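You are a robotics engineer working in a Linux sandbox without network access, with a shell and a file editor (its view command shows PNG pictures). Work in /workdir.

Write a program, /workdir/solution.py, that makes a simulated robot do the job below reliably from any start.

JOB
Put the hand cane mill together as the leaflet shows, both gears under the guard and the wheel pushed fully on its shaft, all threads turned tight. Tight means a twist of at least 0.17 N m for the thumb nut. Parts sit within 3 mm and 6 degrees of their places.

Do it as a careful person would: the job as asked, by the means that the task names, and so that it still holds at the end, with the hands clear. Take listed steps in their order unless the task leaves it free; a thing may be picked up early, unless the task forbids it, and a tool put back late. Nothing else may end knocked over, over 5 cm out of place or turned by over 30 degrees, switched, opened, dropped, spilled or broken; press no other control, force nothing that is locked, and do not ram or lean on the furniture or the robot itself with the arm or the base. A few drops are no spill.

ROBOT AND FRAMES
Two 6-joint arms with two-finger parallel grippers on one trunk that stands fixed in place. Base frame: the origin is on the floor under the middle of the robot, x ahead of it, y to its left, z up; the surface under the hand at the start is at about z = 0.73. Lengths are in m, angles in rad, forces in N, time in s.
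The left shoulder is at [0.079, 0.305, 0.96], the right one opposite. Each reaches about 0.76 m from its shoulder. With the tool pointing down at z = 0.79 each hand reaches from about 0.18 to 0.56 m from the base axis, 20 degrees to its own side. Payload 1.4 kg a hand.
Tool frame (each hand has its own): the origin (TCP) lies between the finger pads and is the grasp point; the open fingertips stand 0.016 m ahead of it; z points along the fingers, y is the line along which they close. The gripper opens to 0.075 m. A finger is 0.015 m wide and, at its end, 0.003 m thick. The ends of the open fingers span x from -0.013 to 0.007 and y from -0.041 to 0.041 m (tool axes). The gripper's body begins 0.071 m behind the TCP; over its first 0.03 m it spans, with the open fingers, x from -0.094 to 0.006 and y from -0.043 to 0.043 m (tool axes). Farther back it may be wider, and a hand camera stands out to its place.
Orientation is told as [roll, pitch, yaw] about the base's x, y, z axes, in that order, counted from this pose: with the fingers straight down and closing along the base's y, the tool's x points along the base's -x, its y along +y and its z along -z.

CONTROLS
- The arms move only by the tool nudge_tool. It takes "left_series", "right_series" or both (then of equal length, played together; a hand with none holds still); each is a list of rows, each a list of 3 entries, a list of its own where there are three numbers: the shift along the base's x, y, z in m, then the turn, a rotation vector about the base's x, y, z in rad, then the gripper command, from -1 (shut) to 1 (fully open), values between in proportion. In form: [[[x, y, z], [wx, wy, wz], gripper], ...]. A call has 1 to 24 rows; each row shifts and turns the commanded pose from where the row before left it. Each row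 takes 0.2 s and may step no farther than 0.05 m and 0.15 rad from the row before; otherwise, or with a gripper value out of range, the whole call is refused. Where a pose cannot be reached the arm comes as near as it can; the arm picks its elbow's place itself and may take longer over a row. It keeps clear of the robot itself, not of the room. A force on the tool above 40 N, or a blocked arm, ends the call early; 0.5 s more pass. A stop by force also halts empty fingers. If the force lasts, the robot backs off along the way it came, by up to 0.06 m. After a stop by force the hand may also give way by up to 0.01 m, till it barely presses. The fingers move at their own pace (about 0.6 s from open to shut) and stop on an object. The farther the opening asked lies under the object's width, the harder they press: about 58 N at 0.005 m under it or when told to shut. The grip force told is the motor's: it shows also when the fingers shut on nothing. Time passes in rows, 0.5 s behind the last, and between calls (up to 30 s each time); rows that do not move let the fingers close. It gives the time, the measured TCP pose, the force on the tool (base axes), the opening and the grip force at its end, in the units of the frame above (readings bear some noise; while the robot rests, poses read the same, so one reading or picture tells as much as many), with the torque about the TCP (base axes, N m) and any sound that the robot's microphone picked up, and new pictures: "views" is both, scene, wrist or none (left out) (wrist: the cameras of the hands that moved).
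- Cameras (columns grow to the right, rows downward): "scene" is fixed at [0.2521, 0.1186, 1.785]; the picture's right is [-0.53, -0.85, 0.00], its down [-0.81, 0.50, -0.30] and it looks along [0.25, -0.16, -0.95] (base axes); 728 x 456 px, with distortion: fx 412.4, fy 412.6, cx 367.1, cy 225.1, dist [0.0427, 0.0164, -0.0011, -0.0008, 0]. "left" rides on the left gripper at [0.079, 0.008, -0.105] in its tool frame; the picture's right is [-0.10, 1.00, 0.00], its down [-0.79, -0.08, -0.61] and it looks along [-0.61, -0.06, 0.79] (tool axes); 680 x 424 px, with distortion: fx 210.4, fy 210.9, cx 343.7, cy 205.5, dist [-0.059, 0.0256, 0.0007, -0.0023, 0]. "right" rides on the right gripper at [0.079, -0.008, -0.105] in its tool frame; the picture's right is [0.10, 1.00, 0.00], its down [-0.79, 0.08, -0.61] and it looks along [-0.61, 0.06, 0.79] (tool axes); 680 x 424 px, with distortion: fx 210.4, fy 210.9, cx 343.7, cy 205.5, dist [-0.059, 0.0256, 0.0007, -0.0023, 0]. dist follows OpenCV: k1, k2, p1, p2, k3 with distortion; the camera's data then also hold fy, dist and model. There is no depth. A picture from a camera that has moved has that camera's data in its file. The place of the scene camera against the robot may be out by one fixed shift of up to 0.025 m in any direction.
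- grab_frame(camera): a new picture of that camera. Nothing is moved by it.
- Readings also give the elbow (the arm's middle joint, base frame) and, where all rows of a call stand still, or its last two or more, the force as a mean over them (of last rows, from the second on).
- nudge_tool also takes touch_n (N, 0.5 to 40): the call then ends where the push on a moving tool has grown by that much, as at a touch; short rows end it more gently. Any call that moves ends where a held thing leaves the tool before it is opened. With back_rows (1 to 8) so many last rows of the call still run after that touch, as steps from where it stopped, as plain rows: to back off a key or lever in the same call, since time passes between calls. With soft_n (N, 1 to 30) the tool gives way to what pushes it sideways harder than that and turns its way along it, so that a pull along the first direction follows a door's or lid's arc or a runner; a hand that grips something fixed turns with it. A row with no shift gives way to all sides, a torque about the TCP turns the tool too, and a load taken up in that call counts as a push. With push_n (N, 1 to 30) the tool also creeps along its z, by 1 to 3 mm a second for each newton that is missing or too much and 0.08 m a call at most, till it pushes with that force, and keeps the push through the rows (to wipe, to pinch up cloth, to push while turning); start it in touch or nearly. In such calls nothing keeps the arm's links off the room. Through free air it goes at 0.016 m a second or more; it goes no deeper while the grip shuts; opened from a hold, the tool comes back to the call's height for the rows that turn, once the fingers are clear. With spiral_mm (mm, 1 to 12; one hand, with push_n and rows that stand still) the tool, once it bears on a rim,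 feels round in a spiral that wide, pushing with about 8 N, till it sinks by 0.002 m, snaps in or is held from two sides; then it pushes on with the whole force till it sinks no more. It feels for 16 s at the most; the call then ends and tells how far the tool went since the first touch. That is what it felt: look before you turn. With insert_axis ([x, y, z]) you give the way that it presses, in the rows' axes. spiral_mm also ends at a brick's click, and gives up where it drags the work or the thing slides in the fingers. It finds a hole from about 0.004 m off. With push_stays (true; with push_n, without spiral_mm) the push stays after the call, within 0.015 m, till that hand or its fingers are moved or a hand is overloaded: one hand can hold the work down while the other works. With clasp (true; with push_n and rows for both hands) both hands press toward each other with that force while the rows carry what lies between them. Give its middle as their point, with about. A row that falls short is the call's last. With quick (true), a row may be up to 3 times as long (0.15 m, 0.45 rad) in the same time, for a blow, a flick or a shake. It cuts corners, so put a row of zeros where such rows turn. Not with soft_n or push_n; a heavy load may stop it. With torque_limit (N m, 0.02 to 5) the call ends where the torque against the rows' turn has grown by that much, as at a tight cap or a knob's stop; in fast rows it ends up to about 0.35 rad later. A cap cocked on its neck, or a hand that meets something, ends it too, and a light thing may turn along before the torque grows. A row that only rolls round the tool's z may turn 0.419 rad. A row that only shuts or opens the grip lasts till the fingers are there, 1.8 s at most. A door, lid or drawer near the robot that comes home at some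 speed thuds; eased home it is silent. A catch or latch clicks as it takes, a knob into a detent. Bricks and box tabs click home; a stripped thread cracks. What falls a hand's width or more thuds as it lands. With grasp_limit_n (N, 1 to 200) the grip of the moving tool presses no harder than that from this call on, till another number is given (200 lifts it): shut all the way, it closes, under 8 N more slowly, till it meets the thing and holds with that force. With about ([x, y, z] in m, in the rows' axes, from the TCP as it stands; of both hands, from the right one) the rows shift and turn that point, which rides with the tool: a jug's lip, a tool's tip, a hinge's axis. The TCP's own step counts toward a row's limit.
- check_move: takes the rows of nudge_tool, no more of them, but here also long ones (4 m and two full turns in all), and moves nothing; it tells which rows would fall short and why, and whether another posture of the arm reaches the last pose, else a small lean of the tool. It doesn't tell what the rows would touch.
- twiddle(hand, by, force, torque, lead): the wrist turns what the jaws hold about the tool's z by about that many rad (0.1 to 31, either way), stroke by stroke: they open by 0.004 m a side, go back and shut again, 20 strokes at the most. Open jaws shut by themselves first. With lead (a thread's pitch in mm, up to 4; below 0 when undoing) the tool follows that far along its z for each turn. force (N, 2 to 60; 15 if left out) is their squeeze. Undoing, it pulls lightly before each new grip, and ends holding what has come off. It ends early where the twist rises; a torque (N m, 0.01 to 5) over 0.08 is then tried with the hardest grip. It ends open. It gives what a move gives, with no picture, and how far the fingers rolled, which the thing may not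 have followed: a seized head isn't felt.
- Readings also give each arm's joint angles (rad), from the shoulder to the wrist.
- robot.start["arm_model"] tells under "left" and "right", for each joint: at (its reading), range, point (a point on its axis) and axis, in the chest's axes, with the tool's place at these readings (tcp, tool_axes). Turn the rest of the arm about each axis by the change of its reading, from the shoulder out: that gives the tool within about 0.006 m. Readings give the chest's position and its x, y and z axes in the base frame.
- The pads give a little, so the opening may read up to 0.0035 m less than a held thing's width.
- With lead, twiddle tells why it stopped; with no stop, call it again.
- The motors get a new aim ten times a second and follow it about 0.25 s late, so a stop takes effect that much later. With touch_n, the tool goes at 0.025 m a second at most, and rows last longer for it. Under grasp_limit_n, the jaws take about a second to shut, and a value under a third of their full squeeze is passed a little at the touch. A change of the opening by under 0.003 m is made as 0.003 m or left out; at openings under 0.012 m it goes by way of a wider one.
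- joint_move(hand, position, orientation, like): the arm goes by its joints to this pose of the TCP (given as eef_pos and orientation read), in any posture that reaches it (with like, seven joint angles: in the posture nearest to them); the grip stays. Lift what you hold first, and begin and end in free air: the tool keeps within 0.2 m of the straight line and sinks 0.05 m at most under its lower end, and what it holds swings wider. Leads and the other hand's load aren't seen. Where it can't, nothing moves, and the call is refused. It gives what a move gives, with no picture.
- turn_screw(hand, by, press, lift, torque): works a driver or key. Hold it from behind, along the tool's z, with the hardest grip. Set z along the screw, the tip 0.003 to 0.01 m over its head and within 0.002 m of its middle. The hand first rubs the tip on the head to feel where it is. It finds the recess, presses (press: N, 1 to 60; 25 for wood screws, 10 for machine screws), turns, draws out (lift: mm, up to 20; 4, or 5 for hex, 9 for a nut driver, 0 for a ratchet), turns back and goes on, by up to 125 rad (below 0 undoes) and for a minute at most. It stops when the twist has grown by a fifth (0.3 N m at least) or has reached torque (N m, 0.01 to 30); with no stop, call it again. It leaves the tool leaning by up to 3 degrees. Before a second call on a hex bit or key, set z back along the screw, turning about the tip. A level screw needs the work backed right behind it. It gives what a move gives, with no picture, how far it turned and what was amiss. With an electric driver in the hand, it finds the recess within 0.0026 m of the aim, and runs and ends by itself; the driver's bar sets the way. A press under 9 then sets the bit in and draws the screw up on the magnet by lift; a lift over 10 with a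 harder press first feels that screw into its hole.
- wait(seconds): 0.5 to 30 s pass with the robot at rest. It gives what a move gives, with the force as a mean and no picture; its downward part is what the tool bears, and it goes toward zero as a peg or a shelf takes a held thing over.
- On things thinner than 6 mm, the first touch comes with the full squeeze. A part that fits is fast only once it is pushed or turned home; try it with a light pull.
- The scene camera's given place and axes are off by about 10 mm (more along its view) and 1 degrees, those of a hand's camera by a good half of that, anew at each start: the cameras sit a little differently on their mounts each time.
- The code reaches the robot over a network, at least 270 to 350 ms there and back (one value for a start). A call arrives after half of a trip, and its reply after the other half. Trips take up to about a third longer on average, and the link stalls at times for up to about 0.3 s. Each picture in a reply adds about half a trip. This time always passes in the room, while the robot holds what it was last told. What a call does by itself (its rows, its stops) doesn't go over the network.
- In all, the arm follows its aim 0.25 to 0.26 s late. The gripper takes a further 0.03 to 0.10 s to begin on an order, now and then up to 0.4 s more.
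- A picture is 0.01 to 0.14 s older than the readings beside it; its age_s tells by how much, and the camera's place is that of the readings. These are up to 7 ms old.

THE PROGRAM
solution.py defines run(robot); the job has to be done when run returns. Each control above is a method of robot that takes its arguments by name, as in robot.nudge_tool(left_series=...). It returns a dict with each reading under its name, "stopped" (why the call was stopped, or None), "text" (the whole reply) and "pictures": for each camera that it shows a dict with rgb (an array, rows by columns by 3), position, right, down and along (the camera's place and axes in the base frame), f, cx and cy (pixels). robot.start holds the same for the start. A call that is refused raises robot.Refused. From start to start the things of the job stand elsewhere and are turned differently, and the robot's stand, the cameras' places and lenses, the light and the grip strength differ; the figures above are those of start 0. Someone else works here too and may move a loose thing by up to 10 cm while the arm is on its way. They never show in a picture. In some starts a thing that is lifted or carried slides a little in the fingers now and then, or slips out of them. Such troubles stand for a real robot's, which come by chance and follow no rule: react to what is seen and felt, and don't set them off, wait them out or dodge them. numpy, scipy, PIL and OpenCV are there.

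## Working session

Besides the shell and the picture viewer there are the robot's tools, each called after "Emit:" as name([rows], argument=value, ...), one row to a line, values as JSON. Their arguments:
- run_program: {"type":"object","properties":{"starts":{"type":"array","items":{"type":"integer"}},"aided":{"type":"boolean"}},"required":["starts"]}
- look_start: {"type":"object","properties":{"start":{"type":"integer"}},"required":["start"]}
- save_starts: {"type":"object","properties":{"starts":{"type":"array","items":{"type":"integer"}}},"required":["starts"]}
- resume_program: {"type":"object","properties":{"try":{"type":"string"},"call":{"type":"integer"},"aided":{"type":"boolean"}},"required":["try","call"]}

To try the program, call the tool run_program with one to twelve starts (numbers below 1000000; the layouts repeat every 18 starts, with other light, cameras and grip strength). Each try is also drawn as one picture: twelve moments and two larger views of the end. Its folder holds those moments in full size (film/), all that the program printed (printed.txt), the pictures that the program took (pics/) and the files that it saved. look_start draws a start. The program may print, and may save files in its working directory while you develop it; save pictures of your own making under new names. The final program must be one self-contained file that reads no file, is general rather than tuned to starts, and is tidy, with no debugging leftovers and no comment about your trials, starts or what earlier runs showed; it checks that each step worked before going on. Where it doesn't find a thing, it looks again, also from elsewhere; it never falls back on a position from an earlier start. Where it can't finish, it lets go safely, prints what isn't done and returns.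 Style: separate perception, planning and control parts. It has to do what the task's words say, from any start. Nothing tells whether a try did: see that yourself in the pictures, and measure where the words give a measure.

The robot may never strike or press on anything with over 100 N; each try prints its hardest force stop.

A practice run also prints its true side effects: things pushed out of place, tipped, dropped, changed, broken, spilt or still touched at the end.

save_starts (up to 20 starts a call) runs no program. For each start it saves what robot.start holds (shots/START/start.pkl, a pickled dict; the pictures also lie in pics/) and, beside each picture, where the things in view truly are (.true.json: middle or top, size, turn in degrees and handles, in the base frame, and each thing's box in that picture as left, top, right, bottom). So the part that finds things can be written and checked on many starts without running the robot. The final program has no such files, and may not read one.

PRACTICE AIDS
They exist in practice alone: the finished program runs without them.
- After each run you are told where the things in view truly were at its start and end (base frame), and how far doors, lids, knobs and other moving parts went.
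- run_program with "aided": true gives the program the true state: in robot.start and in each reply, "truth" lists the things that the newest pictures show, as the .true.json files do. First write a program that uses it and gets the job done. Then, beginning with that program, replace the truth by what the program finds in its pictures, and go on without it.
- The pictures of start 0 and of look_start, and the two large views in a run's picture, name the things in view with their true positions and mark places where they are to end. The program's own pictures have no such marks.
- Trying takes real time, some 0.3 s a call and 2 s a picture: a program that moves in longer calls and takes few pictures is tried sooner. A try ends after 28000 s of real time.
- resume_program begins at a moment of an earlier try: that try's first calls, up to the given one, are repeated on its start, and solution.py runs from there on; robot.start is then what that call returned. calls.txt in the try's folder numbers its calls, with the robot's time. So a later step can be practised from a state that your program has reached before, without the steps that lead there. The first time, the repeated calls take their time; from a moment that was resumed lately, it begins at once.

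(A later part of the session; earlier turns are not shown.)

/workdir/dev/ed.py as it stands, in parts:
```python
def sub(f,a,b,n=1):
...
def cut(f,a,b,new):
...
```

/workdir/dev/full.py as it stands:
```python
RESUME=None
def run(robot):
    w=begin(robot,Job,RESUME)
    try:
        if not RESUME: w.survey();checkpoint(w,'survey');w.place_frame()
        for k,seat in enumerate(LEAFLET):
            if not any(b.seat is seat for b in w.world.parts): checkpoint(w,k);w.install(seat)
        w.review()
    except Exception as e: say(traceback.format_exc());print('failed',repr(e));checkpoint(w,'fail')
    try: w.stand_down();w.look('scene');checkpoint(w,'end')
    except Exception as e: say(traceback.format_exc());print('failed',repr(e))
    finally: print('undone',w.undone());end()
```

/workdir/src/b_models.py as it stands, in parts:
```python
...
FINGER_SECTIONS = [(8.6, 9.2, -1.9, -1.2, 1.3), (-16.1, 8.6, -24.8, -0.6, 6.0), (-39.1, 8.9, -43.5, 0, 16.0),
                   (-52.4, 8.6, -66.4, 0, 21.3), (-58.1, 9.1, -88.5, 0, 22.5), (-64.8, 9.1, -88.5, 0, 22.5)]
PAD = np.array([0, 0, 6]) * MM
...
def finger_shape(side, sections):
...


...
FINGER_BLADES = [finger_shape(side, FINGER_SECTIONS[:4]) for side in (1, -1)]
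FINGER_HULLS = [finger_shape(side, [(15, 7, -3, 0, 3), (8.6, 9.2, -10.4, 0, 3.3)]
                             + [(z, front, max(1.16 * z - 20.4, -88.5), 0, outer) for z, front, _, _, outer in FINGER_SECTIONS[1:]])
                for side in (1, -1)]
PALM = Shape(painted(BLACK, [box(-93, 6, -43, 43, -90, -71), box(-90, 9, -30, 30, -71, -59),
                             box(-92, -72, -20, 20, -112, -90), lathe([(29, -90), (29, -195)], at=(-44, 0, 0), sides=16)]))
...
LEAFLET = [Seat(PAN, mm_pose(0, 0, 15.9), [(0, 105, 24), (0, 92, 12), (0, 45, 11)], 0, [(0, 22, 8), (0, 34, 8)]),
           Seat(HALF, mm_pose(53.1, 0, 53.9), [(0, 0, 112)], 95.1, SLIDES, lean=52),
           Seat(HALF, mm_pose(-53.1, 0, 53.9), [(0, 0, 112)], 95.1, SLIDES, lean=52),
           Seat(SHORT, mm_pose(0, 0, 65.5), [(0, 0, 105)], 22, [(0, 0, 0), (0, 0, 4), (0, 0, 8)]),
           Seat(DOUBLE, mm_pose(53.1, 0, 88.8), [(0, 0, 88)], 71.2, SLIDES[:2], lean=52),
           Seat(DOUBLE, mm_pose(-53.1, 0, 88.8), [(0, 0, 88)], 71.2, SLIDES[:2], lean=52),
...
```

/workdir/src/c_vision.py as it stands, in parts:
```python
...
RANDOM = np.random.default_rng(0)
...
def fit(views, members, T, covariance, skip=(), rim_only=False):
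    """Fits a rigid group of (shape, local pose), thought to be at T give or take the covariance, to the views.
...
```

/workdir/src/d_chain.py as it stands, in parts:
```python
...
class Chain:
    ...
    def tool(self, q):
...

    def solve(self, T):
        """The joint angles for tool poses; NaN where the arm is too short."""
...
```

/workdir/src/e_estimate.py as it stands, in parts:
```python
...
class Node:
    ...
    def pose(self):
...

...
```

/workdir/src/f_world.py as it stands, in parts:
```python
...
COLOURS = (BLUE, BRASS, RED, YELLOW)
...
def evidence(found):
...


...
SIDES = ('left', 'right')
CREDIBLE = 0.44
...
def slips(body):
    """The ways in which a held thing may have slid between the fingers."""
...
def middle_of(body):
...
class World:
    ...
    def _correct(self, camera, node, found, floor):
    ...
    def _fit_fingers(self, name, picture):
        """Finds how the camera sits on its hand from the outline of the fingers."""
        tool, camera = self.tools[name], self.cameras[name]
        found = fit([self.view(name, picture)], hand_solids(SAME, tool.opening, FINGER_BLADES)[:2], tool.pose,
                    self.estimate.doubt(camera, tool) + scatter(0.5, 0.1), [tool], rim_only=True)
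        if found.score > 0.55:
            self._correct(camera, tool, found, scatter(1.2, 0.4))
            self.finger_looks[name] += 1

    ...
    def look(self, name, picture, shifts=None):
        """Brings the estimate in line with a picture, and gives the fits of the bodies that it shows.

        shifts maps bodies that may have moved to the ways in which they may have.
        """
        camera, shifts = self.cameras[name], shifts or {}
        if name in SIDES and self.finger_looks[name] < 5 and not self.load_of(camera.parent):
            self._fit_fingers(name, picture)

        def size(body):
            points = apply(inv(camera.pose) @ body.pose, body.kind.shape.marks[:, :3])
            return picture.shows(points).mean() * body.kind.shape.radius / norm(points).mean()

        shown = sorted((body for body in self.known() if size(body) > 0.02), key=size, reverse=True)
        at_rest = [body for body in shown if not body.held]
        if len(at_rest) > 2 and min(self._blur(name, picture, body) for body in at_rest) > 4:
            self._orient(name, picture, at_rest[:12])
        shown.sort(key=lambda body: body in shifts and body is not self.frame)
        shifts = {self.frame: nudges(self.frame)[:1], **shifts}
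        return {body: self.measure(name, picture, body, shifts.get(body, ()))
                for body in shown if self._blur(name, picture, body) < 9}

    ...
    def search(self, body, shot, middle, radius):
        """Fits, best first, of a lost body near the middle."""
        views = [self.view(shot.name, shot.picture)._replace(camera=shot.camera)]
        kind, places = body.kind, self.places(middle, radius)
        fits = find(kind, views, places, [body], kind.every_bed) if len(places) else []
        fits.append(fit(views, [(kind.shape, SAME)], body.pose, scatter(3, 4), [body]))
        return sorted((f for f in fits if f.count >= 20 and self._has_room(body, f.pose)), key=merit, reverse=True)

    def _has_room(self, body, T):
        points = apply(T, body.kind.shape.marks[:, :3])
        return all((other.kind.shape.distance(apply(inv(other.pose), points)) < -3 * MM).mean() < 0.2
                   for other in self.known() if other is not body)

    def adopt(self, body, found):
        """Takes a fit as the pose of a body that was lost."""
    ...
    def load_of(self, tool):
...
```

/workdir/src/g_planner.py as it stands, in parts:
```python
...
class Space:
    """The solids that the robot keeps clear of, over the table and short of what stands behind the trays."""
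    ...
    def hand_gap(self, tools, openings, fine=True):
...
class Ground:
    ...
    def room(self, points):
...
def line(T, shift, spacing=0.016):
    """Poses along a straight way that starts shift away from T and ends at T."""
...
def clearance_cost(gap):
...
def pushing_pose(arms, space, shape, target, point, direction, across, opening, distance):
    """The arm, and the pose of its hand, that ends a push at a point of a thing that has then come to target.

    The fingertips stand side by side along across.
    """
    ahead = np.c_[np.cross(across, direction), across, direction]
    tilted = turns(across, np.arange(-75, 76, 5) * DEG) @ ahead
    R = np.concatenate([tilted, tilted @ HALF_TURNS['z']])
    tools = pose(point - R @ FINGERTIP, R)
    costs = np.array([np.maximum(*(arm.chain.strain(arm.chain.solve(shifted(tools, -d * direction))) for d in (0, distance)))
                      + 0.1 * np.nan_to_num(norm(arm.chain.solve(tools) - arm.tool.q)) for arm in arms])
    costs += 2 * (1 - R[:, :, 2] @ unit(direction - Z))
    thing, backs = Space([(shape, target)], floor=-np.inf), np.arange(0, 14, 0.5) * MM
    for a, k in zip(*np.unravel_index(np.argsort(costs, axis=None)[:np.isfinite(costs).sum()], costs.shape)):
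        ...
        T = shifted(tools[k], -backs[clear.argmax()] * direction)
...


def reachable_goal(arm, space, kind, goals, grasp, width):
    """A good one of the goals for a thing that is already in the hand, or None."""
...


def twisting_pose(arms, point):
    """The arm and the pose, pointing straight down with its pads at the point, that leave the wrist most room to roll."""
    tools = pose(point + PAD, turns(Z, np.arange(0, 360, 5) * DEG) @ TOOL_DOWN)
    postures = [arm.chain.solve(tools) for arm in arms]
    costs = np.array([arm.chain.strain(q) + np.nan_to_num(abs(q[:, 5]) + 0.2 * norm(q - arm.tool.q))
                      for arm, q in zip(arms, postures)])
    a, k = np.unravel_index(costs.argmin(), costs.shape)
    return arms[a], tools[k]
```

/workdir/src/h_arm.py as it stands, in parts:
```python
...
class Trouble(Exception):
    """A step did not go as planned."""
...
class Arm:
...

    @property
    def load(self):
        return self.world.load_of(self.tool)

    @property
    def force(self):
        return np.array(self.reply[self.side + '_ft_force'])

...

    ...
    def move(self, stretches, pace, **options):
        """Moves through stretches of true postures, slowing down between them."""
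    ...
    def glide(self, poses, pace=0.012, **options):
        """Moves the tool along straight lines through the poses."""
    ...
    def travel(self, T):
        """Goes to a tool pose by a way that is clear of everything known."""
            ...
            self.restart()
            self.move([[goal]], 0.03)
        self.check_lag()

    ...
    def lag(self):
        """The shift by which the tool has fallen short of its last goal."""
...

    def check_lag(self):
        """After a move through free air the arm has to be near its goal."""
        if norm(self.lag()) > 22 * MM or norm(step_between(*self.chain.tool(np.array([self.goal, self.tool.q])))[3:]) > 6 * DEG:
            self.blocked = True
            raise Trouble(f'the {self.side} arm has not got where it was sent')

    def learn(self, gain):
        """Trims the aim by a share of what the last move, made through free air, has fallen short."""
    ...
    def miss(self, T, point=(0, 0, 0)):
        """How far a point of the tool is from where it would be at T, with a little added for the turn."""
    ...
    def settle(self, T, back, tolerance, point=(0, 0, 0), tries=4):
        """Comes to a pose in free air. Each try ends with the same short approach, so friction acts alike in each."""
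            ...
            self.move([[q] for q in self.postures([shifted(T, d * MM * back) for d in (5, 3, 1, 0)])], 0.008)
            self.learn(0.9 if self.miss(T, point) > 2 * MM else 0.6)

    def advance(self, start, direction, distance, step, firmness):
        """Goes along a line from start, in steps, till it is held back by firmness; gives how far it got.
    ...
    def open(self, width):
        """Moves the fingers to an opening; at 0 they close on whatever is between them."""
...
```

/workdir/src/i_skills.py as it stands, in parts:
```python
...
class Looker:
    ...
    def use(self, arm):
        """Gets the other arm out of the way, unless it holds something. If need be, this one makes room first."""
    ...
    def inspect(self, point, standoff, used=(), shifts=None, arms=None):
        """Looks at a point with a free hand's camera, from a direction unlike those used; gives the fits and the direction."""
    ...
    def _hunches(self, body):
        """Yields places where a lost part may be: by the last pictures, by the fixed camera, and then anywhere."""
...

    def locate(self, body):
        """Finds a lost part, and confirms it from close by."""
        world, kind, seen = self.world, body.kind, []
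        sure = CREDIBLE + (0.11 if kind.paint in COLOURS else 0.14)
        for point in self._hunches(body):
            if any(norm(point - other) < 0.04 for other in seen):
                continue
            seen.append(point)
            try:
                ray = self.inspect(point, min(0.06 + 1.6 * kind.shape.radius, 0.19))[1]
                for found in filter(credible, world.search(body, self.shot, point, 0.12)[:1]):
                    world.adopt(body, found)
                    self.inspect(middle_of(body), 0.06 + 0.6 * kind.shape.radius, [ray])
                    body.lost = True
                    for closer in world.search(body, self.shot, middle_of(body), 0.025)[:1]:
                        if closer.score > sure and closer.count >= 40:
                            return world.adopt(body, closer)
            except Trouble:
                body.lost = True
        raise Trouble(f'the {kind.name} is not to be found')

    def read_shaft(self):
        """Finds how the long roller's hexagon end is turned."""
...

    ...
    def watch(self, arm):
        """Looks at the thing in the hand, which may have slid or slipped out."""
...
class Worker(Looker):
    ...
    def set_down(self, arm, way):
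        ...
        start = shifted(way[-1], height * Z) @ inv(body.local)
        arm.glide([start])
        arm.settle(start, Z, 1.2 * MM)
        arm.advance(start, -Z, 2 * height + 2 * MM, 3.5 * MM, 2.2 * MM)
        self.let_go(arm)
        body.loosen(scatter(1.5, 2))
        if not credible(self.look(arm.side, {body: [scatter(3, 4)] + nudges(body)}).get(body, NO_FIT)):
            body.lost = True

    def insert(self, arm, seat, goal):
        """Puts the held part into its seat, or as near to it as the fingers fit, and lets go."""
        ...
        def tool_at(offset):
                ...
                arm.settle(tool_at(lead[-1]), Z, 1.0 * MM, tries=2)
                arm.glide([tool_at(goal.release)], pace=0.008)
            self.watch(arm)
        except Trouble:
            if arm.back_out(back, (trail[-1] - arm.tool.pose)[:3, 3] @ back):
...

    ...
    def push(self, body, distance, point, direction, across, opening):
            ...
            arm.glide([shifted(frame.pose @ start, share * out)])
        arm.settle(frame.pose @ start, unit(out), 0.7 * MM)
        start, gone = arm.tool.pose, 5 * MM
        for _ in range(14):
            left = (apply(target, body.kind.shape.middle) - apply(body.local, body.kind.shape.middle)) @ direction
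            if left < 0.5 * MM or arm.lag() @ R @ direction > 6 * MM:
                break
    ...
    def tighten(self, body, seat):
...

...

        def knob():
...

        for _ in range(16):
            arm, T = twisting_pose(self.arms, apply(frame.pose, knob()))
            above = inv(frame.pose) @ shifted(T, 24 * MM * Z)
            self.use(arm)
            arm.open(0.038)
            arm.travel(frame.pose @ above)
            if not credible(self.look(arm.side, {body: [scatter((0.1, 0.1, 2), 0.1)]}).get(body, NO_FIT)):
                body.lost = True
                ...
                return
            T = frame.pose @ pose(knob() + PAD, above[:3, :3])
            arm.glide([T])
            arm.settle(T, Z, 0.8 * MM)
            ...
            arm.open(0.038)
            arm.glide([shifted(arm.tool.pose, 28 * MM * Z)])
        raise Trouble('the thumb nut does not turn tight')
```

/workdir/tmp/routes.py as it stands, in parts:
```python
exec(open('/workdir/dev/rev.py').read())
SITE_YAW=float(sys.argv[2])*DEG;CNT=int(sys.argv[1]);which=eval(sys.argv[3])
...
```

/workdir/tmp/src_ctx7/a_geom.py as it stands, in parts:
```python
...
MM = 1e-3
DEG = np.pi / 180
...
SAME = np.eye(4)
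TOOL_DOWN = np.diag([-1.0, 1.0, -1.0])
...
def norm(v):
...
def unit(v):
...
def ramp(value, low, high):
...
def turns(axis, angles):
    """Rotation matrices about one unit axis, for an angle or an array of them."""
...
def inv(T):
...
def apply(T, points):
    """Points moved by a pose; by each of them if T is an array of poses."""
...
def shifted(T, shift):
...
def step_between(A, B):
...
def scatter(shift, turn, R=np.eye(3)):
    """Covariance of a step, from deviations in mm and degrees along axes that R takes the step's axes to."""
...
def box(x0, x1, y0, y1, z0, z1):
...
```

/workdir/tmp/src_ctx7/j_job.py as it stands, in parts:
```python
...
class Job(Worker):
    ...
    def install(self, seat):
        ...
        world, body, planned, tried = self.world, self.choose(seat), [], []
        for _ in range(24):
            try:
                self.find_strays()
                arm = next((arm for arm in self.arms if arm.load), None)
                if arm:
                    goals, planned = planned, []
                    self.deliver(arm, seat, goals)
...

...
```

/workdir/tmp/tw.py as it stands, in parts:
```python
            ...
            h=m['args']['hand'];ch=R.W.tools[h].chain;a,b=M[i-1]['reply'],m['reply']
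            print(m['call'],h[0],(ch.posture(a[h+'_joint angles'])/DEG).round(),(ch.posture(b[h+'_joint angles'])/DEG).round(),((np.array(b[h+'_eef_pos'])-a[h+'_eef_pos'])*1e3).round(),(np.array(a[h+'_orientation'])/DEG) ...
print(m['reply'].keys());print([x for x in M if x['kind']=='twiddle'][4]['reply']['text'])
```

```bash
cd /workdir && sed -i "s/,b.get('fingers rolled'))/,b.get('fingers rolled'),b.get('strokes'))/; \$d" tmp/tw.py && python tmp/tw.py 023_start11 023_start6 023_start19 022_start6 023_start32| cut -c1-220 | awk '{$1=$1};1' | sed 's/\] \[/|/g' | awk -F'|' '{print $1"|"$2"|"$3"|"$NF}' | sed 's/\. / /g' | cut -c1-150
```

```text
023_start11|||023_start11
797 l [35 44 60 75 92 -3.| 39 40 67 72 92 -40.| 1 -0 5.| 3 0 -78.] dt 53 6.999 7
808 l [35 44 60 76 93 -3.| 39 41 64 75 92 -40.| 0 -2 7.| 2 1 -78.] dt 40 6.999 5
818 l [35 44 60 75 92 -3.| 41 29 83 67 92 -99.|-2 -1 7.| 1 2 -140.] dt 46 6.999 6
829 l [35 44 61 75 92 -3.| 41 32 81 67 92 -95.| 0 -3 3.| 0 2 -136.] dt 60 6.999 8
839 l [35 44 60 75 93 -3.| 41 31 81 67 92 -95.| 2 -1 2.| 0 2 -136.] dt 65 6.999 7
847 l [35 45 60 75 93 -4.| 41 32 80 68 92 -96.| 3 -1 3.| -1 2 -136.] dt 50 6.999 6
858 l [35 44 61 75 93 -3.| 39 43 64 73 91 -40.| 3 -9 -3.| 1 0 -79.] dt 47 the twist at the wrist 2.304 5
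869 l [35 44 61 74 92 -3.| 41 35 76 69 92 -77.|2 0 3.| 1 2 -118.] dt 48 the twist at the wrist 3.805 6
921 l [ 41 18 100 61 93 -1.| 47 15 102 62 93 -36.|-2 -3 7.| 3 1 -83.] dt 32 6.999 4
931 l [ 42 18 100 61 92 -1.| 47 15 102 61 92 -36.|-2 -2 6.| 3 1 -83.] dt 31 6.999 4
941 l [ 41 18 100 61 92 -1.| 47 16 102 61 92 -36.|-2 -3 7.| 2 1 -83.] dt 31 6.999 4
950 l [ 41 18 100 61 92 -1.| 47 16 102 61 92 -37.|-2 -2 7.| 2 1 -84.] dt 32 6.999 4
960 l [ 41 18 100 61 92 -2.| 47 16 103 60 92 -37.|-3 -1 4.| 2 1 -84.] dt 31 6.999 4
970 l [ 41 18 101 60 92 -2.| 39 17 101 61 92 18.|-1 -0 5.| 2 -2 -20.] dt 41 the twist at the wrist 5.794 5
981 l [ 42 18 101 60 92 -2.| 37 17 103 61 93 43.|-2 -1 -1.| 3 -2 7.] dt 36 the twist at the wrist 3.054 4
023_start6|||023_start6
700 r [-35 45 58 77 90 1.|-29 36 74 70 90 -74.|1 0 0.| 0 0 -45.] dt 47 6.999 5
711 r [-35 45 59 76 91 0.|-31 42 63 74 90 -36.| 2 0 -2.| 1 -0 -5.] dt 55 6.999 6
720 r [-35 45 58 77 91 0.| -29 30 83 67 90 -106.| 1 1 -1.| 0 -0 -77.] dt 54 the arm has no room fo 4.451 6
729 r [-35 45 58 77 91 0.| -29 32 81 67 90 -100.| 1 1 -2.| 0 -0 -71.] dt 50 the arm has no room fo 4.922 7
738 r [-35 45 59 76 91 0.| -29 30 83 66 90 -106.| 2 -0 0.| 0 0 -77.] dt 54 the arm has no room fo 4.416 6
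747 r [-35 45 59 76 91 0.|-29 32 81 67 91 -92.|-1 1 -3.| -0 1 -63.] dt 46 6.999 6
756 r [-35 45 59 76 91 0.| -29 31 82 67 90 -103.|1 3 3.| -0 0 -74.] dt 51 the arm has no room fo 5.498 7
767 r [-35 45 59 76 91 1.|-33 50 52 77 90 -15.|17 11 -8.| 0 -1 19.] dt 33 the grip shut on nothi 2.635 3
777 r [-35 45 59 75 91 0.|-29 38 72 70 91 -65.| 0 0 -2.| 0 1 -36.] dt 29 the twist at the wrist 2.094 4
788 r [-35 45 59 76 91 1.|-33 45 61 74 91 -11.| 0 0 -4.| 1 0 22.] dt 34 the twist at the wrist 2.286 4
852 r [-49 30 83 67 91 1.|-45 28 86 66 91 -35.|-2 1 -3.| 0 1 10.] dt 53 6.999 4
862 r [-50 30 83 67 91 1.|-45 28 87 66 91 -36.| 1 0 -1.| 0 0 10.] dt 30 6.999 4
871 r [-50 30 83 67 91 0.|-45 27 87 64 91 -35.| 2 0 -2.| 1 0 10.] dt 30 6.999 4
882 r [-50 30 83 67 91 1.|-45 29 85 66 91 -35.| 1 0 -1.|-0 1 11.] dt 48 6.999 4
893 r [-50 30 84 66 91 0.|-45 28 87 65 90 -35.| 1 0 -0.| 1 0 10.] dt 30 6.999 4
902 r [-50 30 84 66 91 0.|-47 29 86 65 91 -24.| 1 -0 -2.| 1 0 22.] dt 44 the twist at the wrist 3.578 6
911 r [-50 30 84 66 91 1.|-52 30 83 68 93 25.|-4 3 5.| 3 0 77.] dt 58 the twist at the wrist 3.124 4
023_start19|||023_start19
771 l [33 41 66 73 89 2.| 40 29 86 65 89 -102.| 8 -3 -1.| 1 -1 -142.] dt 61 5.498 8
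782 l [33 42 64 73 89 2.| 40 28 85 65 89 -96.|-2 -0 3.| 2 -1 -136.] dt 67 4.904 4
793 l [33 42 63 73 89 2.| 37 39 70 69 88 -32.|-3 2 -7.| -0 -3 -69.] dt 48 6.999 6
803 l [33 42 64 73 89 2.| 36 41 64 74 88 -32.| 3 -2 5.| -1 -2 -69.] dt 61 6.999 8
814 l [33 42 65 72 89 2.| 40 25 91 63 89 -117.|-7 0 2.| 2 0 -157.] dt 29 the arm has no room fo 1.798 5
823 l [34 42 64 72 89 1.| 40 25 91 62 89 -117.|-4 1 2.| 2 0 -156.] dt 49 the arm has no room fo 4.957 7
834 l [34 42 64 72 89 2.| 40 30 84 65 88 -89.|-1 3 1.| 2 -2 -128.] dt 49 the arm has no room fo 4.957 6
845 l [34 42 65 72 89 2.| 36 40 69 70 89 -23.|-3 1 -4.| -0 -2 -59.] dt 28 the twist at the wrist 2.548 4
856 l [33 42 65 72 88 2.| 41 25 92 63 89 -117.|-10 -2 1.| 1 -0 -157.] dt 39 the arm has no room fo 1.798 5
867 l [33 42 65 71 88 2.| 40 25 92 61 89 -117.|-6 -1 1.| 2 0 -157.] dt 38 the arm has no room fo 1.815 6
878 l [34 42 65 72 89 2.| 35 47 58 74 88 -16.| 15 -13 -4.| -2 -2 -52.] dt 49 the grip shut on nothi 2.81 5
889 l [34 42 65 72 89 2.| 41 29 87 60 86 -82.|-12 -12 -6.| 4 -4 -124.] dt 43 the grip shut on nothi 1.134 4
900 l [34 42 65 72 89 2.|34 39 71 68 90 1.|-8 2 -3.| 0 -2 -34.] dt 35 the twist at the wrist 1.274 4
962 l [ 40 17 102 60 89 3.| 44 16 103 60 89 -31.| 3 0 -3.| -1 -2 -76.] dt 31 6.999 4
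971 l [ 40 17 102 60 89 3.| 44 16 103 59 88 -31.| 3 -1 -4.| -1 -2 -75.] dt 31 6.999 4
981 l [ 40 17 102 60 89 3.| 44 16 103 59 88 -31.| 2 -2 -2.| -1 -2 -75.] dt 31 6.999 4
992 l [ 40 17 102 59 89 3.| 44 16 104 60 87 -30.|-5 1 -3.| -2 -1 -75.] dt 55 6.999 4
1003 l [ 40 17 103 59 89 3.| 44 16 104 59 87 -31.|-2 -0 -5.| -2 -2 -75.] dt 37 6.999 4
1014 l [ 40 17 102 60 89 3.| 34 16 106 59 89 49.| 2 -1 -5.|-1 1 15.] dt 51 the twist at the wrist 5.236 5
1023 l [ 40 17 103 59 89 3.| 34 16 105 59 89 49.| 4 -2 -4.|-1 1 15.] dt 70 the twist at the wrist 3.281 5
022_start6|||022_start6
837 r [-35 45 59 77 91 1.| -29 28 86 66 90 -117.| 2 -1 0.| 0 0 -87.] dt 30 the arm has no room fo 2.199 5
846 r [-35 45 58 77 91 0.|-31 42 65 74 91 -36.|-0 0 -5.| 1 1 -5.] dt 77 6.999 6
857 r [-35 45 59 76 91 1.|-31 41 66 72 90 -35.|-1 0 -4.| 1 0 -3.] dt 55 6.999 7
867 r [-35 45 59 76 91 0.|-31 42 66 72 91 -35.| 3 0 -6.| 1 -0 -4.] dt 66 6.999 6
878 r [-35 45 59 76 91 1.|-29 32 81 66 90 -90.| 0 -0 -5.| 0 -0 -61.] dt 74 5.498 6
887 r [-35 45 59 76 90 0.|-29 34 78 67 91 -77.|-1 0 -4.| 1 0 -48.] dt 52 6.999 6
898 r [-35 45 60 76 91 1.|-29 31 82 67 90 -99.|2 0 1.| 0 0 -70.] dt 30 the arm has no room fo 2.182 5
909 r [-35 45 60 75 91 1.|-29 33 80 67 91 -88.|0 2 0.| 0 0 -59.] dt 76 3.386 6
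920 r [-35 45 60 75 91 1.|-35 43 63 73 91 9.| 0 -2 -4.| 1 -1 44.] dt 27 the twist at the wrist 1.815 4
931 r [-35 45 60 75 90 0.|-31 34 79 67 90 -91.|-5 13 -4.| -0 -0 -60.] dt 69 6.999 7
942 r [-35 45 60 75 91 1.| -29 28 86 65 90 -116.|-0 1 0.| -0 0 -86.] dt 32 the arm has no room fo 2.199 5
953 r [-35 45 60 75 91 0.|-29 32 81 67 90 -91.|-0 3 2.| 1 0 -62.] dt 44 the arm has no room fo 4.154 6
964 r [-35 44 61 75 91 0.|-27 40 71 71 88 -72.| 14 -12 -12.| -2 -1 -45.] dt 78 the grip shut on nothi 5.114 7
975 r [-35 45 60 76 91 1.|-40 38 71 72 91 67.| 2 -4 -1.| 1 -0 106.] dt 29 the twist at the wrist 2.217 4
1040 r [-50 29 84 67 91 0.|-45 28 87 66 91 -36.|1 1 0.| 1 1 10.] dt 30 6.999 4
1049 r [-50 29 84 67 91 1.|-45 28 87 66 91 -34.| 1 0 -1.| 1 1 11.] dt 30 6.999 4
1058 r [-50 29 84 66 91 0.|-46 28 86 66 90 -35.| 1 1 -1.| 0 1 11.] dt 38 6.999 4
1069 r [-50 30 84 67 91 0.|-45 28 87 65 91 -35.| 1 1 -2.| 1 1 10.] dt 30 6.999 4
1076 r [-50 30 84 66 91 -0.|-45 28 87 65 91 -36.| 1 -0 -1.| 0 1 10.] dt 30 6.999 4
1086 r [-50 30 85 66 91 0.|-45 28 89 64 91 -36.|-1 -0 -3.| 0 0 10.] dt 28 the twist at the wrist 3.822 4
1095 r [-50 30 85 66 91 0.|-55 27 88 66 91 54.|1 1 0.| 2 0 109.] dt 88 the twist at the wrist 6.126 6
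023_start32|||023_start32
741 l [33 41 65 73 87 1.| 36 38 70 71 86 -33.|-3 2 -1.| -2 -3 -70.] dt 67 6.999 7
752 l [33 41 65 72 87 1.| 36 38 70 70 86 -33.|-2 2 -2.| -2 -3 -69.] dt 53 6.999 7
763 l [33 41 66 71 86 1.| 37 35 75 67 86 -50.|-3 2 -2.| -1 -4 -88.] dt 46 6.999 6
774 l [33 41 66 72 87 1.| 39 30 86 63 87 -90.|-3 2 -6.| 1 -3 -129.] dt 45 6.981 6
785 l [33 41 66 72 87 1.| 39 30 85 63 87 -90.|-3 2 -6.| 1 -3 -129.] dt 46 6.999 6
796 l [33 41 66 71 87 1.| 36 38 72 67 87 -30.|-3 -0 -5.| -2 -4 -66.] dt 62 6.999 5
805 l [33 41 66 72 87 2.| 35 40 68 70 86 -26.|-1 -0 -3.| -3 -3 -61.] dt 35 the twist at the wrist 2.374 4
815 l [33 41 66 71 87 1.|33 45 61 71 87 1.| 15 -11 -9.| -3 -3 -32.] dt 36 the grip shut on nothi 2.635 3
826 l [33 41 67 71 87 1.| 39 25 93 61 87 -117.|-8 -1 -1.| 3 -2 -157.] dt 51 the arm has no room fo 4.206 7
837 l [33 41 66 71 87 1.| 34 46 59 73 86 -11.| 16 -10 -5.| -4 -3 -45.] dt 42 the grip shut on nothi 2.653 3
847 l [33 41 66 71 87 1.| 38 34 78 67 86 -61.|-3 1 -1.| -0 -4 -99.] dt 37 the twist at the wrist 1.763 5
905 l [ 39 16 103 60 87 3.| 43 16 105 59 86 -32.| 2 -0 -8.| -3 -3 -75.] dt 31 6.999 4
916 l [ 39 16 103 60 87 3.| 43 16 105 58 86 -31.| 2 -1 -8.| -3 -3 -75.] dt 31 6.999 4
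926 l [ 39 16 103 59 87 3.| 43 16 105 58 86 -32.| 3 -1 -7.| -2 -3 -76.] dt 32 6.999 4
936 l [ 39 16 103 59 87 3.| 43 16 105 59 85 -32.|-1 -3 -7.| -4 -3 -75.] dt 37 6.999 4
947 l [ 39 16 103 59 87 3.| 43 15 105 58 84 -32.|-2 -2 -7.| -4 -4 -75.] dt 38 6.999 4
958 l [ 39 16 104 59 87 3.| 46 11 111 56 86 -53.|-3 2 -5.| -0 -4 -100.] dt 29 the twist at the wrist 4.241 4
968 l [ 39 16 104 59 87 3.| 35 16 105 58 88 37.|-0 -2 -5.|-2 2 2.] dt 34 the twist at the wrist 2.478 4
```

```bash
cd /workdir && cp -r src old/src_ctx12 && python tmp/routes.py 10 -41 "range(15)" 1 2 3 > tmp/r_before.txt 2>&1; cat > tmp/e1.py <<'E'
import sys;sys.path.insert(0,'/workdir/dev')
from ed import *
# hull
sub('src/b_models.py','''FINGER_HULLS = [finger_shape(side, [(15, 7, -3, 0, 3), (8.6, 9.2, -10.4, 0, 3.3)]
                             + [(z, front, max(1.16 * z - 20.4, -88.5), 0, outer) for z, front, _, _, outer in FINGER_SECTIONS[1:]])
                for side in (1, -1)]''','''HULL_SECTIONS = [(15, 7, -3, 0, 3), (8.6, 9.2, -10.4, 0, 3.3), (-16.1, 8.6, -39.1, 0, 6.0), (-39.1, 8.9, -65.8, 0, 16.0),
                 (-52.4, 8.6, -93, 0, 21.3), (-58.1, 9.1, -98, 0, 22.5), (-64.8, 9.1, -98, 0, 22.5)]
FINGER_HULLS = [finger_shape(side, HULL_SECTIONS) for side in (1, -1)]''')
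sub('src/b_models.py','box(-93, 6, -43, 43, -90, -71)','box(-95, 6, -43, 43, -90, -71)')
# fingers
sub('src/f_world.py','if found.score > 0.55:\n            self._correct(camera, tool','if found.score > 0.42:\n            self._correct(camera, tool')
sub('src/f_world.py','if name in SIDES and self.finger_looks[name] < 5 and not self.load_of(camera.parent):','if name in SIDES and self.finger_looks[name] < 2 and camera.parent.opening > 0.07:')
# search
sub('src/f_world.py','''        """Fits, best first, of a lost body near the middle."""''','''        """Fits, best first, of a lost body near the middle: at rest, where it was last, or in a seat for its kind."""''')
sub('src/f_world.py','''        fits.append(fit(views, [(kind.shape, SAME)], body.pose, scatter(3, 4), [body]))
''','''        fits += [fit(views, [(kind.shape, SAME)], T, scatter(3, 4), [body])
                 for T in [body.pose] + [self.frame.pose @ seat.pose for seat in LEAFLET if seat.kind is kind]
                 if norm((apply(T, kind.shape.middle) - middle)[:2]) < radius]
''')
cut('src/i_skills.py','    def locate(self, body):','    def read_shaft','''    def locate(self, body):
        """Finds a lost part, and confirms it from close by."""
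        world, kind, seen = self.world, body.kind, []
        for point in self._hunches(body):
            if any(norm(point - other) < 0.04 for other in seen):
                continue
            seen.append(point)
            try:
                ray = self.inspect(point, min(0.06 + 1.6 * kind.shape.radius, 0.19))[1]
                for found in filter(credible, world.search(body, self.shot, point, 0.12)[:1]):
                    world.adopt(body, found)
                    self.inspect(middle_of(body), 0.06 + 0.6 * kind.shape.radius, [ray])
                    body.lost = True
                    if world.identify(self.shot, middle_of(body), body) is body:
                        return
            except Trouble:
                body.lost = True
        raise Trouble(f'the {kind.name} is not to be found')

''')
sub('src/f_world.py','''    def _has_room(self, body, T):''','''    def identify(self, shot, point, suspect):
        """Finds which lost part a close shot shows at a point, the suspect or one of another kind; gives it, or None."""
        rivals = [body for body in self.parts if body.lost and not body.held and body.kind is not suspect.kind]
        claims = [(found, body) for body in [suspect] + rivals for found in self.search(body, shot, point, 0.025)[:1]
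                  if found.score > CREDIBLE + (0.11 if body.kind.paint in COLOURS else 0.14) and found.count >= 40]
        if not claims:
            return None
        found, body = max(claims, key=lambda claim: evidence(claim[0]))
        self.adopt(body, found)
        return body

    def _has_room(self, body, T):''')
# insert / set_down
sub('src/i_skills.py','''                arm.glide([tool_at(goal.release)], pace=0.008)
            self.watch(arm)
''','''                arm.glide([tool_at(goal.release)], pace=0.008)
            self.look(arm.side, {body: slips(body)})
''')
sub('src/i_skills.py','''        arm.glide([start])
        arm.settle(start, Z, 1.2 * MM)
        arm.advance(start, -Z, 2 * height + 2 * MM, 3.5 * MM, 2.2 * MM)
''','''        try:
            arm.glide([start])
            arm.settle(start, Z, 1.2 * MM)
            arm.advance(start, -Z, 2 * height + 2 * MM, 3.5 * MM, 2.2 * MM)
        finally:
            body.lost |= arm.blocked
''')
# pressing
sub('src/h_arm.py','''    @property
    def emptied(self):''','''    @property
    def pressing(self):
        """Whether the tool bears on something: its load's weight and friction do not account for the force on it."""
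        return norm(self.force + 9.81 * self.tool.load * Z) > 10

    @property
    def emptied(self):''')
sub('src/h_arm.py','''    def check_lag(self):
        """After a move through free air the arm has to be near its goal."""
        if norm(self.lag()) > 22 * MM or norm(step_between(*self.chain.tool(np.array([self.goal, self.tool.q])))[3:]) > 6 * DEG:
''','''    def check_lag(self):
        """After a move through free air the arm has to be near its goal."""
        twist = norm(step_between(*self.chain.tool(np.array([self.goal, self.tool.q])))[3:])
        if norm(self.lag()) > (4.5 if self.pressing else 22) * MM or twist > 6 * DEG:
''')
sub('src/h_arm.py','''            self.learn(0.9 if self.miss(T, point) > 2 * MM else 0.6)
''','''            if self.pressing:
                return self.check_lag()
            self.learn(0.9 if self.miss(T, point) > 2 * MM else 0.6)
''')
# push
sub('src/i_skills.py','''        arm.settle(frame.pose @ start, unit(out), 0.7 * MM)
        start, gone''','''        arm.settle(frame.pose @ start, unit(out), 0.7 * MM)
        if arm.pressing:
            arm.blocked = True
            raise Trouble(f'the hand meets something beside the {body.kind.name}')
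        start, gone''')
cut('src/g_planner.py','    costs += 2 * (1 - R[:, :, 2] @ unit(direction - Z))','def reachable_goal','''    costs += 2 * (1 - R[:, :, 2] @ unit(direction - Z)) + 0.15 * RANDOM.random(costs.shape)
    thing, backs, best = Space([(shape, target)], floor=-np.inf), np.arange(0, 14, 0.5) * MM, (np.inf, None, None)
    for a, k in zip(*np.unravel_index(np.argsort(costs, axis=None), costs.shape)):
        if costs[a, k] >= best[0]:
            break
        clear = thing.hand_gap(shifted(tools[k], -backs[:, None] * direction), opening) > 0
        T = shifted(tools[k], -backs[clear.argmax()] * direction)
        cost = costs[a, k] + clearance_cost(space.hand_gap(line(T, -distance * direction, 0.008), opening).min() - MM)
        if clear.any() and cost < best[0]:
            best = cost, arms[a], T
    return best[1:]


''')
# nut
cut('src/g_planner.py','def twisting_pose(arms, point):',None,'''def twisting_pose(arms, point):
    """The arm and the pose, pointing straight down with its pads at the point, that leave most room for tightening.

    The strokes start from this roll and take up a third of a turn.
    """
    tools = pose(point + PAD, turns(Z, np.arange(0, 360, 5) * DEG) @ TOOL_DOWN)
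    postures = [arm.chain.solve(tools) for arm in arms]
    costs = np.array([2 * ramp(arm.chain.room(q).min(1), 25 * DEG, 0) ** 2 + 3 * abs(q[:, 5] - 40 * DEG)
                      + 0.2 * norm(q - arm.tool.q) for arm, q in zip(arms, postures)])
    a, k = np.unravel_index(np.nanargmin(costs), costs.shape)
    return arms[a], tools[k]


def hovering(chain, T):
    """A pose over one that points down. It leans outward, as the wrist may not bend any further."""
    outward = unit((T - chain.mount)[:3, 3] * (1, 1, 0))
    return pose(T[:3, 3] + 26 * MM * Z, turns(np.cross(outward, Z), 9 * DEG) @ T[:3, :3])
''')
sub('src/i_skills.py','''        for _ in range(16):
            arm, T = twisting_pose(self.arms, apply(frame.pose, knob()))
            above = inv(frame.pose) @ shifted(T, 24 * MM * Z)
            self.use(arm)
            arm.open(0.038)
            arm.travel(frame.pose @ above)
''','''        for _ in range(24):
            arm, T = twisting_pose(self.arms, apply(frame.pose, knob()))
            self.use(arm)
            arm.open(0.038)
            arm.travel(hovering(arm.chain, T))
''')
sub('src/i_skills.py','''            T = frame.pose @ pose(knob() + PAD, above[:3, :3])
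''','''            T = pose(apply(frame.pose, knob()) + PAD, T[:3, :3])
''')
sub('src/i_skills.py','''            arm.glide([shifted(arm.tool.pose, 28 * MM * Z)])
''','''            arm.glide([hovering(arm.chain, arm.tool.pose)])
''')
E
cat dev/ed.py; python tmp/e1.py; cat tmp/r_before.txt
```

```text
def sub(f,a,b,n=1):
    f='/workdir/src/'+f if '/' not in f else f
    s=open(f).read();assert a in s,(f,a);open(f,'w').write(s.replace(a,b,n))
def cut(f,a,b,new):
    f='/workdir/src/'+f if '/' not in f else f
    s=open(f).read();i=s.index(a);j=s.index(b,i) if b else len(s);open(f,'w').write(s[:i]+new+s[j:])
def add(f,new): open('/workdir/src/'+f,'a').write(new)
10 -41 1 [345.  90.] room21 jui:L4.1/34 hal:R2.2/12 hal:L3.8/18 sho:L1.5 dou:R0.8 dou:L0.8 lon:R0.4 hal:R1.9/15 hal:L2.8/15 top:RL4.3 thu:RL3.8 thu:L0.3 fee:L2.5/7 gea:LL6.9 han:R0.8 t16
10 -41 2 [345. -45.] room36 jui:LL6.2/34 hal:R2.5/12 hal:L2.6/18 sho:L1.2 dou:R0.8 dou:L0.9 lon:R0.4 hal:R1.9/15 hal:L2.8/15 top:R0.9 thu:R0.6 thu:L0.5 fee:L4.2/7 gea:LR6.9 han:R1.1 t11
10 -41 3 [345. -45.] room28 jui:L4.5/34 hal:R2.1/12 hal:LL6.6 sho:L1.6 dou:R0.8 dou:L0.9 lon:R0.4 hal:R1.9/15 hal:L2.8/15 top:R1.0 thu:R0.6 thu:L0.5 fee:LL9.4 gea:LL6.9 han:R3.7 t14
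```

```bash
cd /workdir && cat > tmp/e2.py <<'E'
import sys;sys.path.insert(0,'/workdir/dev')
from ed import *
cut('src/h_arm.py','    def check_lag(self):','            self.blocked = True','''    def check_lag(self, most=22 * MM):
        """After a move through free air the arm has to be near its goal."""
        twist = norm(step_between(*self.chain.tool(np.array([self.goal, self.tool.q])))[3:])
        if norm(self.lag()) > most or twist > 6 * DEG:
''')
sub('src/h_arm.py','return self.check_lag()','return self.check_lag(4.5 * MM)')
sub('src/h_arm.py','''            self.move([[goal]], 0.03)
        self.check_lag()''','''            self.move([[goal]], 0.03)
        self.check_lag((4.5 if self.pressing else 22) * MM)''')
E
python tmp/e2.py; python dev/build.py dev/wrap.py dev/full.py; (python tmp/routes.py 10 -41 "range(15)" 0 1 2 3 4 5 6 7 8 > tmp/r_a.txt 2>&1 &  python tmp/routes.py 10 -41 "range(15)" 9 10 11 12 13 14 15 16 17 > tmp/r_b.txt 2>&1; wait); cat tmp/r_a.txt tmp/r_b.txt | cut -c8-
```

```text
3037 lines
0 [345. -45.] room36 jui:LL6.2/34 hal:R2.4/12 hal:L2.2/18 sho:L1.2 dou:R0.8 dou:L0.9 lon:R0.4 hal:R1.9/15 hal:L2.8/15 top:R0.9 thu:R0.6 thu:L0.5 fee:inf gea:LR6.9 han:R1.1 t15
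1 [345.  90.] room21 jui:L4.1/34 hal:R2.2/12 hal:L3.8/18 sho:L1.6 dou:R0.8 dou:L0.8 lon:R0.4 hal:R1.9/15 hal:L2.8/15 top:RL4.3 thu:RL3.8 thu:L0.3 fee:L2.5/7 gea:LL6.9 han:R0.8 t12
2 [345. -45.] room36 jui:LL6.2/34 hal:R2.5/12 hal:L2.6/18 sho:L1.2 dou:R0.8 dou:L0.9 lon:R0.4 hal:R1.9/15 hal:L2.8/15 top:R0.9 thu:R0.6 thu:L0.5 fee:L3.9/7 gea:LR6.9 han:R1.1 t8
3 [345. -45.] room28 jui:LL6.6/34 hal:R2.1/12 hal:LL6.6 sho:L1.6 dou:R0.8 dou:L0.9 lon:R0.4 hal:R1.9/15 hal:L2.8/15 top:R1.0 thu:R0.6 thu:L0.5 fee:LL9.8 gea:LL6.9 han:R3.7 t14
4 [345. 105.] room14 jui:LL7.7/34 hal:R2.1/12 hal:L2.1/18 sho:L2.9/8 dou:R0.8 dou:L0.8 lon:R0.4 hal:R1.9/15 hal:L2.8/15 top:RL4.4 thu:RL3.8 thu:L0.5 fee:LLL13.2 gea:LL7.0 han:R4.7 t29
5 [345.  90.] room24 jui:LL6.1/34 hal:R2.1/12 hal:L3.4/18 sho:L1.7 dou:R0.8 dou:L0.8 lon:R0.4 hal:R1.9/15 hal:L2.8/15 top:RL4.3 thu:RL3.8 thu:L0.3 fee:LRL10.1 gea:LL6.8 han:R0.8 t19
6 [345. -45.] room36 jui:LL6.5/34 hal:R2.1/12 hal:L2.3/12 sho:L1.5 dou:R0.8 dou:L0.9 lon:R0.4 hal:R1.9/15 hal:L2.8/15 top:R1.3 thu:R0.6 thu:L0.5 fee:inf gea:LR6.9 han:R1.5 t9
7 [345.  90.] room24 jui:LL6.1/34 hal:R2.1/12 hal:L2.8/18 sho:L1.7 dou:R0.8 dou:L0.8 lon:R0.4 hal:R1.9/15 hal:L2.8/15 top:RL4.3 thu:RL3.8 thu:L0.3 fee:LL9.4 gea:LL6.8 han:R0.8 t15
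8 [345. -45.] room36 jui:LL6.5/34 hal:R2.1/12 hal:L4.7/18 sho:L1.3 dou:R0.8 dou:L0.9 lon:R0.4 hal:R1.9/15 hal:L2.8/15 top:R1.1 thu:R0.6 thu:L0.5 fee:LL8.6 gea:LR7.0 han:R3.7 t12
9 [345.  90.] room24 jui:LL6.1/34 hal:R2.1/12 hal:L2.1/18 sho:L1.7 dou:R0.8 dou:L0.8 lon:R0.4 hal:R1.9/15 hal:L2.8/15 top:RL4.3 thu:RL3.8 thu:L0.3 fee:LRL10.2 gea:LL6.8 han:R0.8 t31
10 [345.  90.] room36 jui:LL7.4/34 hal:R2.1/12 hal:L3.4/18 sho:L2.6/8 dou:R0.8 dou:L0.8 lon:R0.4 hal:R1.9/15 hal:L2.8/15 top:RL4.4 thu:RL3.8 thu:L0.4 fee:LRL11.7 gea:LL7.0 han:R4.7 t23
11 [345.  90.] room36 jui:LL6.5/34 hal:R2.1/12 hal:L2.1/18 sho:L1.9 dou:R0.8 dou:L0.8 lon:R0.4 hal:R1.9/15 hal:L2.8/15 top:RL4.4 thu:RL3.8 thu:L0.3 fee:LRL10.1 gea:LL7.0 han:R1.3 t20
12 [345.  90.] room36 jui:LL6.4/34 hal:R2.1/12 hal:L2.2/18 sho:L2.7/8 dou:R0.8 dou:L0.8 lon:R0.4 hal:R1.9/15 hal:L2.8/15 top:RL4.4 thu:RL3.8 thu:L0.3 fee:LR8.6/7 gea:LL6.9 han:R1.4 t10
13 [345.  90.] room36 jui:LL6.7/34 hal:R2.1/12 hal:L2.9/18 sho:L2.6/8 dou:R0.8 dou:L0.8 lon:R0.4 hal:R1.9/15 hal:L2.8/15 top:RL4.4 thu:RL3.8 thu:L0.3 fee:LRL11.0 gea:LL6.9 han:R1.6 t17
14 [345.  90.] room30 jui:LL7.8/34 hal:R2.5/18 hal:LL6.7 sho:L3.0/8 dou:R0.8 dou:L0.8 lon:R0.4 hal:R1.9/15 hal:L2.8/15 top:RL4.4 thu:RL3.8 thu:L0.6 fee:LRL10.6 gea:LL7.0 han:R5.1 t19
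15 [345.  90.] room36 jui:LL6.5/34 hal:R2.1/12 hal:L1.5 sho:L2.0 dou:R0.8 dou:L0.8 lon:R0.4 hal:R1.9/15 hal:L2.8/15 top:RL4.5 thu:RL3.8 thu:L0.3 fee:inf gea:LL7.0 han:R1.2 t11
16 [345.  90.] room14 jui:LL8.0/34 hal:R2.1/12 hal:L3.8/18 sho:inf dou:R0.8 dou:L0.8 lon:R0.4 hal:R1.9/15 hal:L2.8/15 top:RL4.3 thu:RL3.8 thu:L0.9 fee:L3.1/7 gea:LL6.9 han:R1.7 t7
17 [345.  90.] room36 jui:LL6.4/34 hal:R2.1/12 hal:L2.1/18 sho:L1.6 dou:R0.8 dou:L0.8 lon:R0.4 hal:R1.9/15 hal:L2.8/15 top:RL4.4 thu:RL3.8 thu:L0.3 fee:inf gea:LL7.0 han:R1.2 t14
```

```bash
cd /workdir && cat dev/load.py | head -20; mv src src_new && cp -r old/src_ctx12 src && python tmp/routes.py 10 -41 "[0,2,3]" 16 14 4 10 12 13 3; rm -r src; mv src_new src;  python tmp/routes.py 36 -41 "[3]" 16
```

```text
import os;os.environ["OMP_NUM_THREADS"]="1";os.environ["OPENBLAS_NUM_THREADS"]="1"
import glob,pickle,json,time,sys,os
def source(upto='z'): return ''.join(open(f).read() for f in sorted(glob.glob('/workdir/src/*.py')) if os.path.basename(f)[0]<=upto)
for _f in sorted(glob.glob('/workdir/src/*.py')): exec(compile(open(_f).read(),_f,'exec'))
np.set_printoptions(precision=2,suppress=True,linewidth=170)
U6=np.r_[[1e3]*3,[1/DEG]*3]
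def start_of(s): return pickle.load(open(f'/workdir/shots/{s}/start.pkl','rb'))
def truth_of(s): return json.load(open(glob.glob(f'/workdir/shots/{s}/pics/*scene*.true.json')[0]))['things']
def grid(ims,cols,out='/workdir/tmp/a.png'):
    H=max(i.shape[0] for i in ims);W=max(i.shape[1] for i in ims)
    ims=[cv2.copyMakeBorder(i,0,H-i.shape[0],0,W-i.shape[1],0) for i in ims]
    while len(ims)%cols: ims.append(np.zeros_like(ims[0]))
    cv2.imwrite(out,np.vstack([np.hstack(ims[i:i+cols]) for i in range(0,len(ims),cols)]))
KINDS={'cane mill frame':FRAME,'juice pan':PAN,'half bearing':HALF,'double bearing':DOUBLE,'short roller':SHORT,'long roller':LONG,'gear guard':GUARD,'mill top plate':PLATE,'hand wheel':WHEEL,'feed chute':CHUTE,'thumb nut':NUT}
def layout(s):
    T=truth_of(s);g=lambda n:[t for t in T if t['name']==n]
    out=[]
    for tray,n,k,dy in((LEFT_TRAY,'juice pan',PAN,0),(RIGHT_TRAY,'mill top plate',PLATE,0)):
        t=g(n)[0];P=flat_pose(*t['centre'][:2],TABLE+.006,t['yaw']*DEG)@inv([p for kk,p in KIT[tray] if kk is k][0]);out.append([tray,P]);out+=[[kk,P@p] for kk,p in KIT[tray]]
    t=g('feed chute')[0]
10 -41 16 [345.  90.] room14 jui:LL8.0/34 hal:L3.8/18 sho:L7.0/8 t5
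10 -41 14 [345.  90.] room30 jui:LL7.8/34 hal:LL6.7 sho:L3.0/8 t5
10 -41 4 [345. 105.] room14 jui:LL7.7/34 hal:L2.1/18 sho:L2.9/8 t3
10 -41 10 [345.  90.] room36 jui:LL7.4/34 hal:L3.4/18 sho:L2.6/8 t3
10 -41 12 [345.  90.] room36 jui:LL6.4/34 hal:L2.2/18 sho:L2.7/8 t3
10 -41 13 [345.  90.] room36 jui:LL6.7/34 hal:L2.9/18 sho:L2.6/8 t2
10 -41 3 [345. -45.] room28 jui:L4.5/34 hal:LL6.6 sho:L1.6 t2
36 -41 16 [345.  90.] room14 sho:inf t1
```

Emit:
look_start(start=16)

```text
clock: 0.0
left_eef_pos: [0.2521, 0.4767, 0.9692]
left_orientation: [0.003, 0.004, 0.002]
left_ft_force: [0.0, 0.4, 0.7]
left_torque: [0.0, 0.0, 0.03]
left_grip_width: 0.075
left_grasp_force: 0.0
left_joint angles: [-0.641, 0.087, 0.0, 1.778, 1.276, 1.576, -0.637]
left_elbow: [0.095, 0.3259, 1.2231]
right_eef_pos: [0.2704, -0.45, 0.9685]
right_orientation: [-0.007, 0.002, -0.003]
right_ft_force: [0.6, -0.7, -1.3]
right_torque: [-0.02, 0.0, 0.01]
right_grip_width: 0.075
right_grasp_force: 0.0
right_joint angles: [-0.529, 0.089, 0.0, 1.78, 1.272, 1.578, -0.525]
right_elbow: [0.097, -0.3219, 1.2231]
chest position: [0.0002, -0.0, 0.96]
chest axes: [[1.0, 0.0, 0.0], [0.0, 1.0, 0.0], [0.0, 0.0, 1.0]]
pictures: runs/024_start16/pics/000_scene.png, runs/024_start16/pics/000_right.png, runs/024_start16/pics/000_left.png
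```

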